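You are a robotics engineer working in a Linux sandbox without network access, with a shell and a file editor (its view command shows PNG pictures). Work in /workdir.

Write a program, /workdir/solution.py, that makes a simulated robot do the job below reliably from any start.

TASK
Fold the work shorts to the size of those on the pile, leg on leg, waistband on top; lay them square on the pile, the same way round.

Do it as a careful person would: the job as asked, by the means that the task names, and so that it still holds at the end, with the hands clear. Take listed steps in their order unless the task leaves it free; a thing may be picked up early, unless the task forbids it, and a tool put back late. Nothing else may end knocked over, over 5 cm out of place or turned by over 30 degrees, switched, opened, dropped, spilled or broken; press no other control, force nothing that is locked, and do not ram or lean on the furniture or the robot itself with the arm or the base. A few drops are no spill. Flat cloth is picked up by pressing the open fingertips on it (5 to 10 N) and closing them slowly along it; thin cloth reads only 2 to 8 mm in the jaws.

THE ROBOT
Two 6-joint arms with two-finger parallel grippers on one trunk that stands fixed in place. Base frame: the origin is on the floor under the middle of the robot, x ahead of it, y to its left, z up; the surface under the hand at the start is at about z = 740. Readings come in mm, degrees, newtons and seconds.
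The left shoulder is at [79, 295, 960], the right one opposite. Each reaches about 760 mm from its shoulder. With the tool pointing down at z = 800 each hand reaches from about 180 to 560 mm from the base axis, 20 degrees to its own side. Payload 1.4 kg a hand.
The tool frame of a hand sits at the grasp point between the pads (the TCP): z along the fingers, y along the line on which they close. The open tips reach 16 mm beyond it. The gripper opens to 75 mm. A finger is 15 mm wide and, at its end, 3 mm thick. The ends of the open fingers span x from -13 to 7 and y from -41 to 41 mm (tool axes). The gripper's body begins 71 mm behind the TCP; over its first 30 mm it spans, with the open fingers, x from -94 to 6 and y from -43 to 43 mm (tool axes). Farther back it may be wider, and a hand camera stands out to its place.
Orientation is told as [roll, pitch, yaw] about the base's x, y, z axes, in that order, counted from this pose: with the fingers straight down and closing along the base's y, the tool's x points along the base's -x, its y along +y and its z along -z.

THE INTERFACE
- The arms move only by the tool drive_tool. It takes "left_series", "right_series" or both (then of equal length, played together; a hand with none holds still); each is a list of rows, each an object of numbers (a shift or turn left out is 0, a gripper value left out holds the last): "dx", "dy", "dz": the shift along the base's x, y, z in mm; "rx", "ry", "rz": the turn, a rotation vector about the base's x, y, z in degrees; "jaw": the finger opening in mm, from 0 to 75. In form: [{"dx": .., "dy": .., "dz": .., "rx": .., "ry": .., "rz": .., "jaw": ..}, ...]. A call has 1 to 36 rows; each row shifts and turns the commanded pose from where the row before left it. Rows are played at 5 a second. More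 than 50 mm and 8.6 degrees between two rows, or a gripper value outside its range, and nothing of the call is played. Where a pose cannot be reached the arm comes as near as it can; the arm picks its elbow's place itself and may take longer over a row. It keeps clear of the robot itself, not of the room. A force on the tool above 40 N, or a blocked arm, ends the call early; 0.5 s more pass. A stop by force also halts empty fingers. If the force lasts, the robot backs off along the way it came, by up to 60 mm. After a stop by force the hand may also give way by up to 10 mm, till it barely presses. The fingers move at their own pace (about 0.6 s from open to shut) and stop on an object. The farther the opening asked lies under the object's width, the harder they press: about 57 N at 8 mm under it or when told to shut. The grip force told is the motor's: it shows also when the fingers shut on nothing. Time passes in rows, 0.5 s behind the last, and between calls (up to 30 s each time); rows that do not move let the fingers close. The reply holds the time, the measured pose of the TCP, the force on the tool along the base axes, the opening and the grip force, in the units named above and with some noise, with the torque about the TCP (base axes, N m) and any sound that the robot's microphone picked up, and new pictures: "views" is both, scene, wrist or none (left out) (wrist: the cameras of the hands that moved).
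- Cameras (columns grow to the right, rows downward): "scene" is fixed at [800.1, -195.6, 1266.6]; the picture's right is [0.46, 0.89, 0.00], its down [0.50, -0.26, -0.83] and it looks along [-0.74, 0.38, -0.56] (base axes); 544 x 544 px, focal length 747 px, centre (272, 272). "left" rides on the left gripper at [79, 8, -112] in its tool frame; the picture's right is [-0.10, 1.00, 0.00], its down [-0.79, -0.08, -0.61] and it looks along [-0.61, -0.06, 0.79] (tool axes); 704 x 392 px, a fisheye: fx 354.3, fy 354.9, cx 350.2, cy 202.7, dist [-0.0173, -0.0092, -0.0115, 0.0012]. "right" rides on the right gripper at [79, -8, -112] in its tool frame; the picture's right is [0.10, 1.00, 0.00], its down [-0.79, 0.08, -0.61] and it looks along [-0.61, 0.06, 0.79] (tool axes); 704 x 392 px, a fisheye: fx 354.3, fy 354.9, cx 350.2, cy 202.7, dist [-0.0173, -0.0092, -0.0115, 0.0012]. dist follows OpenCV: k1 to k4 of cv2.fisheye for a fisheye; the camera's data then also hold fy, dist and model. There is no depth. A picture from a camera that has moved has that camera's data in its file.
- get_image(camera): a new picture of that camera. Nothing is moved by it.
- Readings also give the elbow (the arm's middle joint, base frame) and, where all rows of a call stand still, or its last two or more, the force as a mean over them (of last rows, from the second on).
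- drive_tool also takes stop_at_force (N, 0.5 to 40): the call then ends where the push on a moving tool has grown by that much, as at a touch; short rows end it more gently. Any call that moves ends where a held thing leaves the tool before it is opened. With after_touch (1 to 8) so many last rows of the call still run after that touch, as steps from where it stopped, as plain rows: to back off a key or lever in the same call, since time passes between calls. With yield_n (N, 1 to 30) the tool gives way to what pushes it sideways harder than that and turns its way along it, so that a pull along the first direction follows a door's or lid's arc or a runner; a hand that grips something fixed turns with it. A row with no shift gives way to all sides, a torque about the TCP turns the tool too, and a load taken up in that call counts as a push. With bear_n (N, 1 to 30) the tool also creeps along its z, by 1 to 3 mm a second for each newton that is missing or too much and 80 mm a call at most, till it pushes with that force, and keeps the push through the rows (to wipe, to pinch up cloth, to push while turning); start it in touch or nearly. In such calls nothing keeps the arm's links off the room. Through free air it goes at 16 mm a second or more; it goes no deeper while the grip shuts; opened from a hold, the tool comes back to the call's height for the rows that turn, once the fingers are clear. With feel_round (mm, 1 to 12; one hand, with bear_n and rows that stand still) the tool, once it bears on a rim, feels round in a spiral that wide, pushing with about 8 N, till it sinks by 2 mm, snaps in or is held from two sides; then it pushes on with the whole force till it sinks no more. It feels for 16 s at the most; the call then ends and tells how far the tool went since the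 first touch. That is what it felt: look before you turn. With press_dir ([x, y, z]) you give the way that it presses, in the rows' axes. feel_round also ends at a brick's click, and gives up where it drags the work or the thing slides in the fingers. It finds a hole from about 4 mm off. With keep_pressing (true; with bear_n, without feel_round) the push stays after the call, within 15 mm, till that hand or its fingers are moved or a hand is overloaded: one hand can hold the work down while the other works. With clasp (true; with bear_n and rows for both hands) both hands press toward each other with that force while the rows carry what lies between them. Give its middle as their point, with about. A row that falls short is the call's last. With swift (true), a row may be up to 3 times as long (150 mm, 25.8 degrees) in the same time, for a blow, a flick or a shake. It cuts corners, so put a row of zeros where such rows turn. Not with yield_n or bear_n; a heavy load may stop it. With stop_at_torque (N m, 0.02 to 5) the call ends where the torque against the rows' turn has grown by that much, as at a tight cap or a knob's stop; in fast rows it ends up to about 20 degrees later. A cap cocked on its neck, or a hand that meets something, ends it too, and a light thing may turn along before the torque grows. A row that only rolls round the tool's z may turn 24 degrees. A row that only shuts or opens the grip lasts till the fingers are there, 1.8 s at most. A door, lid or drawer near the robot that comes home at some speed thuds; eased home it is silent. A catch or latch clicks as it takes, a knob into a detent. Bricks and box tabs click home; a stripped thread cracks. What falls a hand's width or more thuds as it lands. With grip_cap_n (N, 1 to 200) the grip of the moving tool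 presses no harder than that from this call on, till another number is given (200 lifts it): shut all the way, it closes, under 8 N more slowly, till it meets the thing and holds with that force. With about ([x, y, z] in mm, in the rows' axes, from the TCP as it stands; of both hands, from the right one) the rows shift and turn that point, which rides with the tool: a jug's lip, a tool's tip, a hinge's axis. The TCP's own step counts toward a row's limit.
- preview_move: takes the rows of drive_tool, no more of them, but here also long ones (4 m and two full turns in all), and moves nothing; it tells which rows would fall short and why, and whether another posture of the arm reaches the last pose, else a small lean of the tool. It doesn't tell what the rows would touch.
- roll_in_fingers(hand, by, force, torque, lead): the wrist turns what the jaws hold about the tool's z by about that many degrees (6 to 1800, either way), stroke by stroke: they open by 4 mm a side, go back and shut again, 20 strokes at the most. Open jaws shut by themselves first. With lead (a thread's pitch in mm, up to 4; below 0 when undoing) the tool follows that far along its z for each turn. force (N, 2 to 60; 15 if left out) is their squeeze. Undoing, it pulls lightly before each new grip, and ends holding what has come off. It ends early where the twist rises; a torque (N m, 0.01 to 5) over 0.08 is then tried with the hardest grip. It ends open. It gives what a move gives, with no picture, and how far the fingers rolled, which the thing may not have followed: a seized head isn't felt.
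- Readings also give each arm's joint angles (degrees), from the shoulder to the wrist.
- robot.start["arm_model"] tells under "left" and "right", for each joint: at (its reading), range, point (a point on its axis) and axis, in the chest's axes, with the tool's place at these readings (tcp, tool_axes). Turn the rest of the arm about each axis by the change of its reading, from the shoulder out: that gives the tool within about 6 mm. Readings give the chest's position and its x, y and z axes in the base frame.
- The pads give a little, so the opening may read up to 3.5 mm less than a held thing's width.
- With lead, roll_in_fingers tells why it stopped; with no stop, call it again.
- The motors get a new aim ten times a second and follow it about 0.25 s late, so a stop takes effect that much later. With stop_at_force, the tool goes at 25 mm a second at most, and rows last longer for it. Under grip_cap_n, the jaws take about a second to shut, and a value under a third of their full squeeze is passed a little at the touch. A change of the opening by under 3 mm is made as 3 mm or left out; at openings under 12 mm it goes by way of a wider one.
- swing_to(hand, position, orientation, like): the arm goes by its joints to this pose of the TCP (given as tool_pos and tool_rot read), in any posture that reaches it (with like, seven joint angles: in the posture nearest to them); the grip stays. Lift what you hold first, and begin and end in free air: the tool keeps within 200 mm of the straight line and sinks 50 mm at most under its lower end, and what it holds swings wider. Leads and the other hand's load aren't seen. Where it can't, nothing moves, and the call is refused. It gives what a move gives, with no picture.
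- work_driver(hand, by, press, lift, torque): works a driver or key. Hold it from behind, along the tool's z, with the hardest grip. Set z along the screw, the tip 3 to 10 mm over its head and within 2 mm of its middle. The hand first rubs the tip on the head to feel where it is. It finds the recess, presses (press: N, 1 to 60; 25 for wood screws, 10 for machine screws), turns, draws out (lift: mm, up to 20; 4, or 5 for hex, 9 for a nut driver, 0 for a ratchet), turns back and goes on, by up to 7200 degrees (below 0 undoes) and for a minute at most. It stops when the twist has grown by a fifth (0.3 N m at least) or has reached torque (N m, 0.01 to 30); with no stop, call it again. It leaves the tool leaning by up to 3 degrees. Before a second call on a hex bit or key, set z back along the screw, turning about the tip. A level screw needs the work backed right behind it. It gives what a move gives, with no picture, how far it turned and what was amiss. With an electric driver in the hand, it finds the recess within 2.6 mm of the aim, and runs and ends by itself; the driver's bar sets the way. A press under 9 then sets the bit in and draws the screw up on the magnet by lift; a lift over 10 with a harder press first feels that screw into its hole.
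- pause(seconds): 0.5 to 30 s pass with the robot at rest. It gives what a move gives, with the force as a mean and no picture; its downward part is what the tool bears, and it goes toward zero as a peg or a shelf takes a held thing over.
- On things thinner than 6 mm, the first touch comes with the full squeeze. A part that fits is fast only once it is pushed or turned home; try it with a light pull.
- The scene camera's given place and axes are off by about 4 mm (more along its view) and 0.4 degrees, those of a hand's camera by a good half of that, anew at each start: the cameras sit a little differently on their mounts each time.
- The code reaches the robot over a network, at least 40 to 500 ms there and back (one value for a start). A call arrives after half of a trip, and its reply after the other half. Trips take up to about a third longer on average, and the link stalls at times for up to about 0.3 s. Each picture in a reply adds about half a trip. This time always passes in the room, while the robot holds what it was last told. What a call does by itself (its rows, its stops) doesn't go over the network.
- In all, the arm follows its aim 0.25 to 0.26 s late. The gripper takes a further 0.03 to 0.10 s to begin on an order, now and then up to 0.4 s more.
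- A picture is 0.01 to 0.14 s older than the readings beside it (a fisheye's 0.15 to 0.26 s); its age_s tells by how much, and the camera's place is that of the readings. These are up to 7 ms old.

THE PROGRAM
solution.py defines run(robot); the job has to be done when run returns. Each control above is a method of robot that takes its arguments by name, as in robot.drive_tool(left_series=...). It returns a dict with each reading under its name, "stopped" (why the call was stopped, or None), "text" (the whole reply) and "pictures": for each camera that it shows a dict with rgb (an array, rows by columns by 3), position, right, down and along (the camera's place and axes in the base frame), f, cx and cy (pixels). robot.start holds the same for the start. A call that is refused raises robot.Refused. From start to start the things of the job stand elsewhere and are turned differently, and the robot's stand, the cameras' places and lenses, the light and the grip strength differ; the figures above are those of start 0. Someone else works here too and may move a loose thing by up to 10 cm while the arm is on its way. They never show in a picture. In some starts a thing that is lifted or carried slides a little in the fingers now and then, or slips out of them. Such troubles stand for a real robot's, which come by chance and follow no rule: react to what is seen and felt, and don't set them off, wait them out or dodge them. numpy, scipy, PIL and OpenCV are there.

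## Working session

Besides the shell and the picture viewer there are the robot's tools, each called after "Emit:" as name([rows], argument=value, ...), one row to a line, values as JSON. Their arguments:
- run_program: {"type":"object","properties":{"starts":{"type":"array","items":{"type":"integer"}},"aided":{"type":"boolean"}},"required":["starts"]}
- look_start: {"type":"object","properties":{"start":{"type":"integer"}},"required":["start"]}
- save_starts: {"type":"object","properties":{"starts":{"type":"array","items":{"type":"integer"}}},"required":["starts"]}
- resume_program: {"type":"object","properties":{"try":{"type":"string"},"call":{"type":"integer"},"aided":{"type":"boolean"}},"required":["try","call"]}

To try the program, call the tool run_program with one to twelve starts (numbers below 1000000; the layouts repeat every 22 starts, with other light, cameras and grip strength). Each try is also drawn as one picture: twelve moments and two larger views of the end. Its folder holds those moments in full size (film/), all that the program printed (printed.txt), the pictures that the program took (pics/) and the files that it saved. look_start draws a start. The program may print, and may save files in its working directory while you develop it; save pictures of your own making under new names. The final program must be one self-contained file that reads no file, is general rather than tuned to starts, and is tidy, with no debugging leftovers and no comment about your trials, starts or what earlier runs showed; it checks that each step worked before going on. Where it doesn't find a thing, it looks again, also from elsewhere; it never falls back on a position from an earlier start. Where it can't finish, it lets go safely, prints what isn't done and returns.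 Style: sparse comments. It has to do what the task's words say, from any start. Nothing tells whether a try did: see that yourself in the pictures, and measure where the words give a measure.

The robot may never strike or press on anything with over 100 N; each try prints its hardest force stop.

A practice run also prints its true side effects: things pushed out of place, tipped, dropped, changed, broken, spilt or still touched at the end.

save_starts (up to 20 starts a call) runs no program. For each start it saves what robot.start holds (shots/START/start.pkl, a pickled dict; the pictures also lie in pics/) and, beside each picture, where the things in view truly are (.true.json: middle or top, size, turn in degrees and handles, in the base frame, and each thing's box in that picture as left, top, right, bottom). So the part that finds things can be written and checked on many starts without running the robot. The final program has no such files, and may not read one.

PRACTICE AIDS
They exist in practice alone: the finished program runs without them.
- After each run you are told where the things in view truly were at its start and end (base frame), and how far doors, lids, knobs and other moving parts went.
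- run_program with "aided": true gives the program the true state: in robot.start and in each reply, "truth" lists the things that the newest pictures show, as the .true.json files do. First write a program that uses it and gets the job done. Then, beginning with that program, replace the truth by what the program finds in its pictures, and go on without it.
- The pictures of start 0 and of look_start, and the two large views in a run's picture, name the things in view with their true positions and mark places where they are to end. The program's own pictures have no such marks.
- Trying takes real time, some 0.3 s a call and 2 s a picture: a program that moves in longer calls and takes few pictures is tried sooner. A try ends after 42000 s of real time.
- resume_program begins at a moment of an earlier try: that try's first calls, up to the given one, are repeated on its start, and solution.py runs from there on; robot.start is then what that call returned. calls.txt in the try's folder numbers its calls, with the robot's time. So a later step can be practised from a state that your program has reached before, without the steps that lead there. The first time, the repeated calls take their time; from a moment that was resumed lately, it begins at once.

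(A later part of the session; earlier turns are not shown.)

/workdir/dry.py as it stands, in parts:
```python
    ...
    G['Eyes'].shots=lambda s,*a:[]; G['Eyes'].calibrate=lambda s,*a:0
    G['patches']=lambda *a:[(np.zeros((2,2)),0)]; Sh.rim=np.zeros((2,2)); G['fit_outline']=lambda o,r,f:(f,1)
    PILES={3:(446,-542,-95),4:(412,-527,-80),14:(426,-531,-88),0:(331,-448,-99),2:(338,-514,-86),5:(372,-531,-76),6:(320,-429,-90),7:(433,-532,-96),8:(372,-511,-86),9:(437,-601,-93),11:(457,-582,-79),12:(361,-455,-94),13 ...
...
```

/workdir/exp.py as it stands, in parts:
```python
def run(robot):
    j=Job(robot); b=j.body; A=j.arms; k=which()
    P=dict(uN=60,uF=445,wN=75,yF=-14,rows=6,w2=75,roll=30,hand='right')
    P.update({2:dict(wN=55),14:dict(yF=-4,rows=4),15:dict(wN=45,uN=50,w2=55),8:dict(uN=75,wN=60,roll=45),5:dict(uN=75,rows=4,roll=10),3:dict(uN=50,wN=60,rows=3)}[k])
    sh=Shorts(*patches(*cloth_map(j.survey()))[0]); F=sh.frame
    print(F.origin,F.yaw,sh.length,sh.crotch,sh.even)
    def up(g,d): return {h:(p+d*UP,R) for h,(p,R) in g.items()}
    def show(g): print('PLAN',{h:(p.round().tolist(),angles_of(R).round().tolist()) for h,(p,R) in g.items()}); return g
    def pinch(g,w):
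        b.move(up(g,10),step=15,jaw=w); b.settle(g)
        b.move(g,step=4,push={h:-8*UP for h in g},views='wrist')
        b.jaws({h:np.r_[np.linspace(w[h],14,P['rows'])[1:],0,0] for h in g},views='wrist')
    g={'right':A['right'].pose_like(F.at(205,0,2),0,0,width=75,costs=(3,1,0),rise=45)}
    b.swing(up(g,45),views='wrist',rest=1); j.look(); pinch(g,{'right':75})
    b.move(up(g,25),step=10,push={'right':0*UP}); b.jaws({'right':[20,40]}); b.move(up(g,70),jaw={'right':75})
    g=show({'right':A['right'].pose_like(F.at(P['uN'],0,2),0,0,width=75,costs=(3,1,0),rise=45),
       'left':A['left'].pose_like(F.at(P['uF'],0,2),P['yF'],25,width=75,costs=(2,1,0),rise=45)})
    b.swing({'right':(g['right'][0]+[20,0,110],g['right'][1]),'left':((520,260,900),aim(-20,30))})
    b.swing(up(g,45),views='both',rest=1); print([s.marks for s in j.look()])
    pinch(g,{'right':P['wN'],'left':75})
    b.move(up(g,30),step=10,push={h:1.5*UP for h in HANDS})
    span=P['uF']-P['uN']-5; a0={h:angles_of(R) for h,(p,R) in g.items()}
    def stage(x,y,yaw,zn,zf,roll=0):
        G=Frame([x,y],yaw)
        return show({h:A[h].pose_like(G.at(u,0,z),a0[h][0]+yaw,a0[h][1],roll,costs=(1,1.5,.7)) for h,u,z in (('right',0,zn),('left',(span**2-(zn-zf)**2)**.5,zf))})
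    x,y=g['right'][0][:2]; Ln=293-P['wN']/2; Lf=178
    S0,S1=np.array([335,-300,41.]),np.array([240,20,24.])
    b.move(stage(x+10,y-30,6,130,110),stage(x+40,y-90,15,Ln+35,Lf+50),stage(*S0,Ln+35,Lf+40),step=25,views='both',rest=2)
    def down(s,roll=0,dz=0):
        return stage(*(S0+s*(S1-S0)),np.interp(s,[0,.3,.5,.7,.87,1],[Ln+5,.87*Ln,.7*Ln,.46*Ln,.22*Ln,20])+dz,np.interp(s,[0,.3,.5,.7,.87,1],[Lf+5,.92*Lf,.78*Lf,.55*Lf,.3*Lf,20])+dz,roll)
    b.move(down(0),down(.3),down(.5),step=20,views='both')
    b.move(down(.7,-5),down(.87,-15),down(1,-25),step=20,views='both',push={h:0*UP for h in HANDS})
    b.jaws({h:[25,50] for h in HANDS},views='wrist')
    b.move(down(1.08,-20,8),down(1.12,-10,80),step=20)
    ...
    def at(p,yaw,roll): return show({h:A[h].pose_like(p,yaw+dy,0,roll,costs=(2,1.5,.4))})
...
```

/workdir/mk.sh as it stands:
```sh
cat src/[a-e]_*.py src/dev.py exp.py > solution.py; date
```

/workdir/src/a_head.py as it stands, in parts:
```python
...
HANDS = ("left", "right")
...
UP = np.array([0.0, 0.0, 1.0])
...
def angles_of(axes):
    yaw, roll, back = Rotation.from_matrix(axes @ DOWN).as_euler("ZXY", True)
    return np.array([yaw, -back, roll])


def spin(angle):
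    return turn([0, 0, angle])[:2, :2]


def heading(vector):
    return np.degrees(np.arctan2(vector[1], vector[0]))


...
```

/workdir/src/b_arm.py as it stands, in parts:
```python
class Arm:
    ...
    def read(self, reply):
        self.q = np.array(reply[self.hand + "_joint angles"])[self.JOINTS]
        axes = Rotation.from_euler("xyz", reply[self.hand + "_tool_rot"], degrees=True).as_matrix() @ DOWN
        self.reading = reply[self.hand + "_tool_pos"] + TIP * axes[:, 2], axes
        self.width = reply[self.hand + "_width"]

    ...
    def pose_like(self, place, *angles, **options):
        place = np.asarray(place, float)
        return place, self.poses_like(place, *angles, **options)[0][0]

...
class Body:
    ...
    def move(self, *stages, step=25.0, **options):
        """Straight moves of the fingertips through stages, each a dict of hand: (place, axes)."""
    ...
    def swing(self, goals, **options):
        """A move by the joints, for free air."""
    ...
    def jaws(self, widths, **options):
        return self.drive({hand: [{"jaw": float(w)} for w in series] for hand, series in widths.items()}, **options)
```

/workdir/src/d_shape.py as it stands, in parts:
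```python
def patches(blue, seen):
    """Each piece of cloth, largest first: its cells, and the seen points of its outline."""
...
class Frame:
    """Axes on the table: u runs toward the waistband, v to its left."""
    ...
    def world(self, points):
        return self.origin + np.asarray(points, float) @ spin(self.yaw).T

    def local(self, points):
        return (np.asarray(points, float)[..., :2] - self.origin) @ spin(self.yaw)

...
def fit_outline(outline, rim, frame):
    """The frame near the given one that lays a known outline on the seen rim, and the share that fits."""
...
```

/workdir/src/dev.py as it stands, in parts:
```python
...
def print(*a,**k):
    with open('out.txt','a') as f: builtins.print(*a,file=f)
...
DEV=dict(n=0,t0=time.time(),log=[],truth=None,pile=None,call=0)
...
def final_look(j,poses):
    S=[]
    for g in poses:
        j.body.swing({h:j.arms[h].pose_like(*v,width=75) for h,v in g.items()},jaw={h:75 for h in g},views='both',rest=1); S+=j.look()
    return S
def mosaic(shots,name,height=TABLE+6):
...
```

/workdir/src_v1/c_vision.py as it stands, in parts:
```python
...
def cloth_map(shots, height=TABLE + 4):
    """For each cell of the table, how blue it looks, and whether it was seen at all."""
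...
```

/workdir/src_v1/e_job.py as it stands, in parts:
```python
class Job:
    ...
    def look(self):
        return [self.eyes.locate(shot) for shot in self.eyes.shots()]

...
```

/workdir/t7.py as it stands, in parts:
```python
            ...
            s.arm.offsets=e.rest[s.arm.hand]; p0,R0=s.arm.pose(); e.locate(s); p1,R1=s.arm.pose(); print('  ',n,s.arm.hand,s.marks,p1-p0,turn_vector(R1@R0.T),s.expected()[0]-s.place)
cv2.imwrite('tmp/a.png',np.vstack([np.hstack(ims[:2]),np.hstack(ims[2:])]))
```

```bash
cd /workdir && python3 - <<'E'
s=open('exp.py').read()
a=s.index("    P=dict("); b=s.index("    sh=Shorts")
s=s[:a]+'''    P=dict(uN=62,uF=445,wN=72,yF=-14,rows=5,roll=35,beta=0,late=0,f2=8,r2=6)
    P.update({2:dict(beta=.5,f2=13),14:dict(beta=1,late=1,f2=13,r2=3),15:dict(beta=0,f2=13),8:dict(beta=1,late=1),5:dict(beta=0),3:dict(beta=1,r2=3)}[k])
'''+s[b:]
s=s.replace("def pinch(g,w):","def pinch(g,w,f=8,rows=P['rows']):").replace("-8*UP","-f*UP").replace("14,P['rows'])[1:]","14,rows)[1:]").replace("F.at(205,0,2)","F.at(sh.crotch+12,0,2)")
a=s.index("    x,y=g['right']"); 
s=s[:a]+'''    x,y=g['right'][0][:2]; Ln=283-P['wN']/2; Lf=162
    S0,S1=np.array([335,-300,41.]),np.array([245,45,25.5])
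    b.move(stage(x+10,y-30,6,130,110),stage(x+40,y-90,15,Ln+35,Lf+60),stage(*S0,Ln+35,Lf+45),step=25,views='both',rest=2)
    def down(s,roll=0,dz=0):
        K=[0,.16,.36,.56,.76,.9,1]
        return stage(*(S0+s*(S1-S0)),np.interp(s,K,[Ln+10,Ln-12,Ln-38,Ln-82,Ln-148,52,20])+dz,np.interp(s,K,[Lf+14,Lf-2,Lf-20,Lf-42,Lf-84,42,20])+dz,roll)
    b.move(down(0),down(.16),down(.36),down(.56),step=20,views='both')
    b.move(down(.76,-10),down(.9,-20),down(1,-25),step=20,push={h:0*UP for h in HANDS})
    b.jaws({h:[25,50] for h in HANDS})
    b.move(down(1.08,-20,8),down(1.12,-10,80),step=20)
    T=DEV['pile']; psi=T['yaw']+90; c=np.array(T['centre'][:2])
    S=final_look(j,[{'left':((480,200,980),-35,0),'right':((350,-200,980),80,-15)},{'left':((330,150,980),-80,-15),'right':((c[0],c[1]+70,990),-90,-25)}])
    mosaic(S,'half.png'); SP=final_look(j,[{'right':((c[0],c[1]-100,990),-90,-25)}]); mosaic([s for s in S[3:]+SP if s.arm is A['right']],'pile.png',772)
    G=Frame(Frame(S1[:2],S1[2]).world([-P['uN'],60]),S1[2]-4)
    cells,rim=min(patches(*cloth_map(S)),key=lambda p:np.linalg.norm(p[0].mean(0)-G.world([240,-140])))
    outline=np.vstack([sh.rim[sh.rim[:,1]<0],np.c_[np.arange(sh.crotch,sh.length),0*np.arange(sh.crotch,sh.length)]])
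    G,share=fit_outline(outline,rim,G); print('half',G.origin,G.yaw,share); print('HALF',G.local(np.array(DEV['truth']['own_corners']+[DEV['truth']['neck']])).round().astype(int).tolist())
    u,v=G.local(rim).T; V={'left':min(v[(abs(u-q)<8)].max() for q in (160,233))-20 if len(u)>9 else -30,'right':-245}; print(V)
    g=show({h:A[h].pose_like(G.at(196,V[h],4),G.yaw-90,l,width=75,costs=(3,1,0),rise=45) for h,l in (('left',46),('right',0))})
    b.swing({'left':A['left'].pose_like(g['left'][0]+[0,40,130],G.yaw-90,30),'right':A['right'].pose_like(g['right'][0]+[0,-60,130],G.yaw-90,0)},jaw={h:75 for h in HANDS})
    b.swing(up(g,45),views='wrist',rest=1); print([s.marks for s in j.look()])
    pinch(g,{h:75 for h in HANDS},P['f2'],P['r2'])
    b.move(up(g,30),step=10,push={h:1.5*UP for h in HANDS})
    span=V['left']-V['right']-3; a0={h:angles_of(R)-[G.yaw,0,0] for h,(p,R) in g.items()}; Lw,Ll=247,159
    def held(p,yaw,z,roll):
        H=Frame(p,yaw)
        return show({h:A[h].pose_like(H.at(0,v,z),a0[h][0]+yaw,a0[h][1],roll,width=30,costs=(1.5,1.5,.3)) for h,v in (('left',0),('right',-span))})
    Q=Frame(Frame(c,psi).world([-139,158]),psi)
    def spot(d):
        for side in np.arange(0,400,2.):
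            p=Q.world([32+d,V['left']+side])
            if np.linalg.norm(p-A['left'].base)<752: return p
    alpha=heading(spot(290)-spot(0))-psi; print('alpha',alpha,'short',Q.local(spot(0))[1]-V['left'])
    def lay(d,z,roll=P['roll'],k=None):
        if k is None: k=P['beta']*(1 if P['late'] else np.clip(d/200,0,1))
        return held(spot(d),psi+alpha*k,32+z,roll)
    p=g['left'][0][:2]
    b.move(held(p,G.yaw,150,5),held(p+[20,-20],G.yaw,Lw+60,20),step=20,views='both',rest=2)
    b.move(lay(290,Lw+28),step=25,views='both',rest=2)
    b.move(lay(290,Lw-12),lay(250,Lw-45),lay(210,Ll+8),lay(165,Ll-12),lay(120,Ll-40),step=20,views='both')
    b.move(lay(70,Ll-80),lay(30,45),lay(0,27),step=20,views='both',push={h:.4*UP for h in HANDS})
    end=lay(0,27,k=0)
    if P['late']: b.move(end,step=12,views='both')
    b.jaws({h:[20,35] for h in HANDS})
    b.move(held(spot(-45)+[0,25],psi,32+42,P['roll']),held(spot(-45)+[0,60],psi,32+130,10),step=20)
    S=final_look(j,[{'left':((400,-200,900),-60,35),'right':((c[0],c[1]+70,990),-90,-25)},{'right':((c[0],c[1]-100,990),-90,-25)}])
    mosaic([s for s in S if s.arm and s.arm.hand=='right'],'end.png',780)
    print('REL',Q.local(np.array(DEV['truth']['own_corners']+[DEV['truth']['neck']])).round().astype(int).tolist(),'want [190,-317]x2 [278,-197]x2 [278,0]',DEV['truth']['top_z'],DEV['pile']['centre'],c)
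'''
s=s.replace("'left':((400,-200,900),-60,35),'right':((c[0],c[1]+70,990),-90,-25)},{'right':((c[0],c[1]-100,990),-90,-25)}","'left':((400,-100,900),-60,35),'right':((c[0],c[1]-100,990),-90,-25)},{'right':((c[0],c[1]+70,990),-90,-25)}")
open('exp.py','w').write(s)
s=open('src/dev.py').read().replace("jaw={h:75 for h in g}","jaw={h:14 for h in g}"); open('src/dev.py','w').write(s)
s=open('dry.py').read().replace("(np.zeros((2,2)),0)","(np.zeros((2,2)),np.zeros((2,2)))"); open('dry.py','w').write(s)
E
sh mk.sh && python3 dry.py 3 | cut -c1-150 | sed -n '20,100p'; python3 dry.py 2 14 15 8 5 | grep -v PLAN | awk '/play/{if($4<25||$7<6)print; next}{print}' | grep -v -E 'REL|HALF|^\['
```

```text
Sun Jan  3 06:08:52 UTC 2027
PLAN {'right': ([335.0, -300.0, 1022.0], [41.0, -3.0, -18.0]), 'left': ([615.0, -57.0, 947.0], [19.0, 49.0, -24.0])}
  play 20 gap 40 144 clear 54
PLAN {'right': ([335.0, -300.0, 997.0], [45.0, -6.0, -12.0]), 'left': ([614.0, -58.0, 916.0], [23.0, 46.0, -24.0])}
PLAN {'right': ([321.0, -245.0, 975.0], [43.0, -6.0, -6.0]), 'left': ([610.0, -14.0, 900.0], [17.0, 46.0, -12.0])}
PLAN {'right': ([303.0, -176.0, 949.0], [35.0, -6.0, 0.0]), 'left': ([606.0, 40.0, 882.0], [17.0, 43.0, 0.0])}
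PLAN {'right': ([285.0, -107.0, 905.0], [32.0, -6.0, 0.0]), 'left': ([602.0, 94.0, 860.0], [18.0, 43.0, 0.0])}
  play 15 gap 93 93 clear 86
PLAN {'right': ([267.0, -38.0, 839.0], [29.0, -6.0, -10.0]), 'left': ([596.0, 146.0, 818.0], [15.0, 43.0, -10.0])}
PLAN {'right': ([254.0, 10.0, 792.0], [27.0, -6.0, -20.0]), 'left': ([591.0, 182.0, 782.0], [13.0, 43.0, -20.0])}
PLAN {'right': ([245.0, 45.0, 760.0], [26.0, -6.0, -19.0]), 'left': ([586.0, 208.0, 760.0], [11.0, 43.0, -25.0])}
  play 12 gap 73 75 clear 10
PLAN {'right': ([238.0, 73.0, 768.0], [24.0, -6.0, -14.0]), 'left': ([582.0, 228.0, 768.0], [10.0, 43.0, -20.0])}
PLAN {'right': ([234.0, 86.0, 840.0], [24.0, -6.0, -4.0]), 'left': ([580.0, 238.0, 840.0], [10.0, 43.0, -10.0])}
  play 6 gap 67 67 clear 16
  play 9 gap 78 212 clear 71
  play 25 gap 221 388 clear 133
  play 5 gap 390 394 clear 268
half [163.2  72.5] 21.5 1
HALF [[107, 199], [-125, -391], [365, -456], [508, -90], [438, -272]]
{'left': -30, 'right': -245}
PLAN {'left': ([357.0, 116.0, 744.0], [-68.0, 46.0, 0.0]), 'right': ([435.0, -84.0, 744.0], [-68.0, -0.0, 0.0])}
  play 15 gap 163 163 clear 133
  play 3 gap 116 116 clear 71
[]
  play 3 gap 116 116 clear 36
  play 3 gap 116 116 clear 26
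  play 3 gap 108 108 clear 36
alpha 43.16553096760825 short 14.000000000000004
PLAN {'left': ([357.0, 116.0, 890.0], [-68.0, 46.0, 5.0]), 'right': ([434.0, -81.0, 890.0], [-68.0, -0.0, 5.0])}
PLAN {'left': ([377.0, 96.0, 1047.0], [-68.0, 46.0, 20.0]), 'right': ([454.0, -101.0, 1047.0], [-68.0, 0.0, 20.0])}
  play 14 gap 105 105 clear 75
PLAN {'left': ([664.0, -146.0, 1047.0], [-60.0, 55.0, 83.0]), 'right': ([795.0, -312.0, 1047.0], [-64.0, 12.0, 83.0])}
  play 17 gap 80 80 clear 154
PLAN {'left': ([664.0, -146.0, 1007.0], [-60.0, 52.0, 83.0]), 'right': ([795.0, -312.0, 1007.0], [-64.0, 6.0, 83.0])}
PLAN {'left': ([619.0, -202.0, 974.0], [-64.0, 52.0, 83.0]), 'right': ([750.0, -368.0, 974.0], [-56.0, 3.0, 83.0])}
PLAN {'left': ([575.0, -246.0, 939.0], [-64.0, 55.0, 83.0]), 'right': ([706.0, -413.0, 939.0], [-56.0, 3.0, 71.0])}
PLAN {'left': ([526.0, -288.0, 919.0], [-67.0, 58.0, 71.0]), 'right': ([634.0, -470.0, 919.0], [-59.0, 3.0, 53.0])}
PLAN {'left': ([478.0, -324.0, 891.0], [-77.0, 55.0, 65.0]), 'right': ([554.0, -522.0, 891.0], [-69.0, -0.0, 35.0])}
  play 21 gap 85 133 clear 134
PLAN {'left': ([425.0, -355.0, 851.0], [-84.0, 52.0, 71.0]), 'right': ([462.0, -564.0, 851.0], [-80.0, -0.0, 35.0])}
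PLAN {'left': ([383.0, -378.0, 817.0], [-93.0, 52.0, 59.0]), 'right': ([389.0, -590.0, 817.0], [-89.0, -0.0, 35.0])}
PLAN {'left': ([352.0, -391.0, 799.0], [-99.0, 49.0, 59.0]), 'right': ([333.0, -602.0, 799.0], [-95.0, -0.0, 35.0])}
  play 14 gap 110 110 clear 42
PLAN {'left': ([352.0, -391.0, 799.0], [-99.0, 49.0, 59.0]), 'right': ([333.0, -602.0, 799.0], [-95.0, -0.0, 35.0])}
PLAN {'left': ([306.0, -376.0, 814.0], [-95.0, 46.0, 41.0]), 'right': ([287.0, -587.0, 814.0], [-95.0, -0.0, 35.0])}
PLAN {'left': ([306.0, -341.0, 902.0], [-95.0, 46.0, 28.0]), 'right': ([287.0, -552.0, 902.0], [-95.0, -0.0, 10.0])}
  play 8 gap 77 82 clear 21
  play 7 gap 111 294 clear 115
  play 5 gap 283 283 clear 256
REL [[-189, 655], [-134, 24], [334, 184], [299, 576], [317, 382]] want [190,-317]x2 [278,-197]x2 [278,0] 758.0 (446, -542) [ 446 -542]
START 2 [190. -20.]
half [163.2  72.5] 21.5 1
{'left': -30, 'right': -245}
alpha 13.570434385161484 short 7.105427357601002e-15
TROUBLE the left hand cannot reach [ 177. -372.  814.]
START 14 [190. -20.]
half [163.2  72.5] 21.5 1
{'left': -30, 'right': -245}
alpha 30.672325782335115 short -1.0658141036401503e-14
  play 10 gap 45 45 clear 3
START 15 [190. -20.]
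half [163.2  72.5] 21.5 1
{'left': -30, 'right': -245}
alpha 25.44800482675943 short -2.842170943040401e-14
TROUBLE the left hand cannot reach [ 177. -368.  814.]
START 8 [190. -20.]
half [163.2  72.5] 21.5 1
{'left': -30, 'right': -245}
alpha 17.601181367785596 short 7.105427357601002e-15
  play 11 gap 20 20 clear 7
START 5 [190. -20.]
half [163.2  72.5] 21.5 1
{'left': -30, 'right': -245}
alpha 10.929488002180388 short 1.9999999999999787
  play 18 gap 58 111 clear -12
TROUBLE the left hand cannot reach [ 193. -415.  814.]
```

```bash
cd /workdir && python3 - <<'E'
s=open('exp.py').read()
a=s.index("    b.move(held(spot(-45)+[0,25]"); b=s.index("    S=final_look(j,[{'left':((400,-100,900)")
s=s[:a]+'''    def off(dl,dr): return {h:A[h].pose_like(end[h][0]+np.r_[spin(psi)@d[:2],d[2]],*angles_of(end[h][1]),width=35,costs=(1,1,.5)) for h,d in (('left',dl),('right',dr))}
    b.move(off([-12,45,18],[-35,0,22]),off([0,90,110],[-35,0,110]),step=20)
'''+s[b:]
open('exp.py','w').write(s)
E
sh mk.sh; python3 dry.py 2 14 15 8 5 3 | grep -v PLAN | awk '/play/{if($4<25||$7<6)print; next}{print}' | grep -v -E 'REL|HALF|^\[|half|left.: -30'
```

```text
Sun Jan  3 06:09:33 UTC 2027
START 2 [190. -20.]
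alpha 13.570434385161484 short 7.105427357601002e-15
START 14 [190. -20.]
alpha 30.672325782335115 short -1.0658141036401503e-14
START 15 [190. -20.]
alpha 25.44800482675943 short -2.842170943040401e-14
START 8 [190. -20.]
alpha 17.601181367785596 short 7.105427357601002e-15
START 5 [190. -20.]
alpha 10.929488002180388 short 1.9999999999999787
  play 18 gap 58 111 clear -12
  play 9 gap 77 81 clear -14
START 3 [190. -20.]
alpha 43.16553096760825 short 14.000000000000004
```

Emit:
run_program(starts=[2,14,15,8,5,3], aided=true)

```text
start 2: the program ran to its end; ended at 140 s after 41 calls; force stops 0; side effects: none; picture: runs/013_start2/film.png
truly, at the start (base frame, mm): work shorts middle [428.0, -20.0, 743.0], its own corners (two of the hem, then the upper outer ends) [[190.0, 297.0, 747.0], [190.0, -337.0, 746.0], [670.0, -218.0, 747.0], [669.0, 175.0, 751.0]], the middle of its top edge [670.0, -20.0, 742.0], 100% lying open; folded work shorts middle [338.0, -514.0, 764.0], turned -86.0 degrees; folded work shorts middle [343.0, -507.0, 748.0], turned -88.0 degrees
truly, at the end (base frame, mm): work shorts middle [325.0, -494.0, 782.0], its own corners (two of the hem, then the upper outer ends) [[404.0, -654.0, 779.0], [385.0, -663.0, 773.0], [492.0, -542.0, 791.0], [458.0, -478.0, 773.0]], the middle of its top edge [485.0, -368.0, 775.0], 32% lying open; folded work shorts middle [338.0, -514.0, 764.0], turned -86.0 degrees; folded work shorts middle [343.0, -507.0, 748.0], turned -88.0 degrees

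start 14: the program ran to its end; ended at 130 s after 42 calls; force stops 0; side effects: none; picture: runs/013_start14/film.png
truly, at the start (base frame, mm): work shorts middle [428.0, -20.0, 743.0], its own corners (two of the hem, then the upper outer ends) [[190.0, 297.0, 747.0], [190.0, -337.0, 746.0], [670.0, -218.0, 747.0], [669.0, 175.0, 751.0]], the middle of its top edge [670.0, -20.0, 742.0], 100% lying open
truly, at the end (base frame, mm): work shorts middle [414.0, -485.0, 781.0], its own corners (two of the hem, then the upper outer ends) [[511.0, -632.0, 774.0], [476.0, -659.0, 774.0], [585.0, -517.0, 790.0], [576.0, -518.0, 773.0]], the middle of its top edge [553.0, -339.0, 762.0], 32% lying open; folded work shorts middle [426.0, -531.0, 764.0], turned -88.0 degrees; folded work shorts middle [431.0, -525.0, 748.0], turned -91.0 degrees

start 15: the program ran to its end; ended at 138 s after 41 calls; force stops 0; side effects: none; picture: runs/013_start15/film.png
truly, at the start (base frame, mm): work shorts middle [428.0, -20.0, 743.0], its own corners (two of the hem, then the upper outer ends) [[190.0, 297.0, 747.0], [190.0, -337.0, 746.0], [670.0, -218.0, 747.0], [669.0, 175.0, 751.0]], the middle of its top edge [670.0, -20.0, 742.0], 100% lying open; folded work shorts middle [315.0, -536.0, 764.0], turned -96.0 degrees
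truly, at the end (base frame, mm): work shorts middle [306.0, -512.0, 782.0], its own corners (two of the hem, then the upper outer ends) [[375.0, -627.0, 774.0], [321.0, -633.0, 773.0], [461.0, -599.0, 792.0], [451.0, -580.0, 774.0]], the middle of its top edge [483.0, -408.0, 775.0], 32% lying open; folded work shorts middle [315.0, -536.0, 764.0], turned -96.0 degrees; folded work shorts middle [321.0, -530.0, 748.0], turned -99.0 degrees

start 8: the program ran to its end; ended at 154 s after 42 calls; force stops 0; side effects: none; picture: runs/013_start8/film.png
truly, at the start (base frame, mm): work shorts middle [428.0, -20.0, 743.0], its own corners (two of the hem, then the upper outer ends) [[190.0, 297.0, 747.0], [190.0, -337.0, 746.0], [670.0, -218.0, 747.0], [669.0, 175.0, 751.0]], the middle of its top edge [670.0, -20.0, 742.0], 100% lying open; folded work shorts middle [372.0, -511.0, 764.0], turned -86.0 degrees; folded work shorts middle [378.0, -504.0, 748.0], turned -89.0 degrees
truly, at the end (base frame, mm): work shorts middle [362.0, -486.0, 781.0], its own corners (two of the hem, then the upper outer ends) [[434.0, -659.0, 776.0], [415.0, -669.0, 773.0], [530.0, -521.0, 794.0], [522.0, -518.0, 776.0]], the middle of its top edge [505.0, -337.0, 777.0], 33% lying open; folded work shorts middle [372.0, -511.0, 764.0], turned -86.0 degrees; folded work shorts middle [378.0, -504.0, 748.0], turned -89.0 degrees

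start 5: the program ran to its end; ended at 143 s after 41 calls; force stops 0; side effects: none; picture: runs/013_start5/film.png
truly, at the start (base frame, mm): work shorts middle [428.0, -20.0, 743.0], its own corners (two of the hem, then the upper outer ends) [[190.0, 297.0, 747.0], [190.0, -337.0, 746.0], [670.0, -218.0, 747.0], [669.0, 175.0, 751.0]], the middle of its top edge [670.0, -20.0, 742.0], 100% lying open; folded work shorts middle [372.0, -531.0, 764.0], turned -76.0 degrees; folded work shorts middle [376.0, -524.0, 748.0], turned -78.0 degrees
truly, at the end (base frame, mm): work shorts middle [372.0, -489.0, 781.0], its own corners (two of the hem, then the upper outer ends) [[489.0, -617.0, 762.0], [424.0, -615.0, 773.0], [535.0, -521.0, 775.0], [527.0, -485.0, 751.0]], the middle of its top edge [499.0, -334.0, 783.0], 32% lying open; folded work shorts middle [372.0, -531.0, 764.0], turned -76.0 degrees; folded work shorts middle [376.0, -524.0, 748.0], turned -78.0 degrees

start 3: the program ran to its end; ended at 135 s after 41 calls; force stops 0; side effects: none; picture: runs/013_start3/film.png
truly, at the start (base frame, mm): work shorts middle [428.0, -20.0, 743.0], its own corners (two of the hem, then the upper outer ends) [[190.0, 297.0, 747.0], [190.0, -337.0, 746.0], [670.0, -218.0, 747.0], [669.0, 175.0, 751.0]], the middle of its top edge [670.0, -20.0, 742.0], 100% lying open
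truly, at the end (base frame, mm): work shorts middle [445.0, -491.0, 781.0], its own corners (two of the hem, then the upper outer ends) [[525.0, -652.0, 775.0], [503.0, -660.0, 773.0], [600.0, -563.0, 786.0], [598.0, -534.0, 773.0]], the middle of its top edge [600.0, -368.0, 774.0], 32% lying open; folded work shorts middle [446.0, -542.0, 764.0], turned -95.0 degrees; folded work shorts middle [452.0, -536.0, 748.0], turned -98.0 degrees
```

```bash
cd /workdir; cat > ends.py <<'E'
import sys,glob,cv2,numpy as np,os
# ends.py RUN name:y0:y1,... [starts]   one row per name
n=int(sys.argv[1]); W=int(os.environ.get('W',1800))
ds=[f'runs/{n:03d}_start{s}' for s in sys.argv[3:]] or sorted(glob.glob(f'runs/{n:03d}_*'))
rows=[]
for k in range(0,len(ds),6):
 for spec in sys.argv[2].split(','):
  name,y0,y1=spec.split(':'); ims=[]
  for d in ds[k:k+6]:
    im=cv2.imread(f'{d}/{name}.png') if os.path.exists(f'{d}/{name}.png') else np.zeros((750,1350,3),np.uint8)
    im=im[(70 if int(y0)>0 else 170):730,500-int(y0):500-int(y1)]; sc=min(W/min(len(ds),6)/im.shape[1],1); im=cv2.resize(im,None,fx=sc,fy=sc,interpolation=cv2.INTER_AREA)
    im=np.clip(im*1.3,0,255).astype(np.uint8); cv2.putText(im,d.split('start')[-1]+' '+name,(5,20),0,.6,(0,255,255),2); ims.append(im)
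  rows.append(np.hstack(ims))
w=max(r.shape[1] for r in rows)
cv2.imwrite('tmp/a.png',np.vstack([np.pad(r,((0,0),(0,w-r.shape[1]),(0,0))) for r in rows]))
E
python3 ends.py 13 half:300:-300,pile:-270:-770,end:-270:-770; for s in 14 15 2 3 5 8; do echo == $s; grep -E '!!|^half|REL|HALF|^alpha|^\{' runs/013_start$s/out.txt | cut -c1-200; grep -A2 -E '^#(17|32) ' runs/013_start$s/out.txt | grep -E ' w[0-9]' | cut -c1-140; done
```

```text
== 14
half [166.3  76.9] 21.26752223942288 1.0
HALF [[-5, -304], [13, -321], [486, -179], [464, -180], [464, -1]]
{'left': np.float64(-28.885464700499195), 'right': -245}
alpha 30.672325782335115 short 0.0
REL [[220, -262], [185, -288], [298, -150], [289, -150], [273, 29]] want [190,-317]x2 [278,-197]x2 [278,0] 803.0 [426.0, -531.0, 764.0] [ 426. -531.]
    r [251.2 -20.  739.4] err[-1.6 -1.3 -2.7][-0.2  0.   0.6] F[-1.4, -2.8, 10.4] w4.4 g9.8
    l [632.4 -25.5 743.7] err[-3.4 -3.   1.8][ 0.4  0.3 -0.7] F[0.2, -0.1, 11.4] w6.6 g23.4
    l [366.8 120.9 744.7] err[ 7.5 -0.2  0.7][-0.  -1.9 -0.3] F[-1.0, 0.3, 14.9] w5.1 g57.2
    r [430.2 -83.2 737.7] err[-7.6 -2.8 -6.3][-0.3  1.  -0.1] F[-2.0, -0.8, 13.2] w8.8 g58.1
== 15
half [161.7  76.5] 20.263689104466877 1.0
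HALF [[-11, -301], [11, -318], [484, -191], [464, -176], [463, -2]]
{'left': np.float64(-33.49920595180314), 'right': -245}
alpha 26.088919925436148 short 1.4210854715202004e-14
REL [[208, -242], [155, -254], [291, -205], [279, -188], [293, -13]] want [190,-317]x2 [278,-197]x2 [278,0] 799.0 [315.0, -536.0, 764.0] [ 315. -536.]
    r [252.4 -16.  743.7] err[0.2 0.5 1.7][ 0.3 -0.5  0.7] F[0.6, 0.8, 11.0] w5.2 g5.6
    l [636.3 -12.9 745.4] err[ 1.2 -0.5  3.3][-0.2 -0.6  0.4] F[1.2, -1.4, 11.8] w6.8 g18.8
    l [364.2 115.6 746. ] err[6.9 2.8 2. ][ 0.7 -1.2  0.4] F[1.2, -0.8, 12.3] w7.2 g22.3
    r [428.5 -81.5 743.2] err[-1.9  4.1 -0.8][ 0.8  0.2 -0.2] F[1.3, -0.7, 14.7] w7.6 g46.4
== 2
half [163.8  80.7] 21.75113131329602 1.0
HALF [[-7, -308], [-3, -316], [470, -183], [402, -98], [454, -10]]
{'left': np.float64(-33.601266855487594), 'right': -245}
alpha 14.314826910404868 short 2.842170943040401e-14
REL [[195, -302], [175, -310], [291, -197], [261, -130], [296, -23]] want [190,-317]x2 [278,-197]x2 [278,0] 805.0 [338.0, -514.0, 764.0] [ 338. -514.]
    r [264.8 -18.9 741.6] err[ 2.8 -0.1 -0.4][-0.1 -1.   0.5] F[2.2, -0.7, 11.5] w3.5 g50.2
    l [649.4 -27.  759.9] err[ 4.5 -8.1 18. ][-1.5 -1.8 -0.3] F[-0.8, -1.0, 12.5] w7.2 g13.6
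    l [364.6 120.7 746.9] err[ 6.3 -1.5  2.9][-0.6 -2.2  0.1] F[-0.6, 0.8, 15.1] w8.0 g13.3
    r [419.3 -81.6 742.4] err[-17.6  -7.7  -1.6][-1.7  3.7 -0.2] F[0.5, -0.5, 16.4] w8.5 g49.3
== 3
half [162.3  78.3] 21.044281233186627 1.0
HALF [[2, -309], [6, -319], [483, -193], [469, -169], [467, 1]]
{'left': np.float64(-32.11129123873547), 'right': -245}
alpha 43.16553096760825 short 15.999999999999982
REL [[227, -261], [206, -271], [294, -165], [290, -137], [277, 29]] want [190,-317]x2 [278,-197]x2 [278,0] 803.0 [446.0, -542.0, 764.0] [ 446. -542.]
    r [251.6 -19.9 737.9] err[ 1.9 -0.2 -4.1][ 0.1 -0.7  0.1] F[1.2, -0.6, 8.3] w4.2 g12.2
    l [634.6 -23.2 751.4] err[ 1.3 -3.8  9.3][-0.9 -0.5  0.3] F[-4.6, 2.2, 11.0] w6.8 g22.0
    l [361.1 119.1 748.4] err[4.1 0.  4.3][-0.6 -1.9 -0.1] F[-0.2, 0.0, 9.2] w8.0 g51.5
    r [425.7 -80.2 738.1] err[-7.4 -0.7 -6. ][ 0.1  1.5 -0. ] F[0.4, 0.8, 8.8] w7.6 g52.3
== 5
half [161.8  77.5] 21.82125367714642 1.0
HALF [[9, -314], [13, -320], [486, -192], [453, -137], [476, -1]]
{'left': np.float64(-36.40157576382451), 'right': -245}
alpha 10.929488002180385 short 9.999999999999979
REL [[232, -270], [169, -252], [300, -188], [301, -151], [310, 2]] want [190,-317]x2 [278,-197]x2 [278,0] 803.0 [372.0, -531.0, 764.0] [ 372. -531.]
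    r [242.6 -22.3 741.1] err[-0.4 -2.2 -0.9][-0.1 -0.4  0.4] F[-0.4, -2.8, 9.8] w4.6 g7.8
    l [625.6 -22.2 745. ] err[-0.5 -0.5  2.9][-0.1  0.1  0.2] F[-1.9, -0.2, 10.4] w7.0 g19.2
    l [360.5 115.1 745.8] err[ 3.1 -1.5  1.7][-0.2 -0.7 -0. ] F[-0.2, -0.4, 8.5] w6.4 g49.8
    r [434.3 -77.3 741.7] err[-0.5 -0.3 -2.3][ 0.3 -0.   0. ] F[-1.4, -0.8, 9.3] w8.1 g12.8
== 8
half [164.3  85.1] 19.17240258593771 0.9931818181818182
HALF [[1, -312], [10, -322], [483, -186], [466, -178], [463, -1]]
{'left': np.float64(-27.465171275716532), 'right': -245}
alpha 17.241459398939984 short -1.7763568394002505e-14
REL [[191, -310], [171, -319], [296, -179], [288, -175], [284, 6]] want [190,-317]x2 [278,-197]x2 [278,0] 801.0 [372.0, -511.0, 764.0] [ 372. -511.]
    r [249.9 -18.6 739.7] err[ 0.  -0.4 -2.3][ 0.2 -0.5  0.4] F[0.5, 0.4, 10.1] w3.5 g53.7
    l [627.1 -16.5 738.8] err[-5.9  1.5 -3.2][ 0.7  1.  -0.4] F[-4.0, 1.5, 10.4] w7.0 g11.2
    l [364.2 125.8 744.3] err[5.8 2.3 0.4][ 0.6 -1.6 -0.1] F[-0.9, 1.1, 8.9] w7.5 g45.2
    r [422.2 -83.5 740.4] err[-7.6 -1.5 -3.6][ 0.2  1.6 -0.3] F[-1.5, -0.5, 10.2] w8.0 g23.3
```

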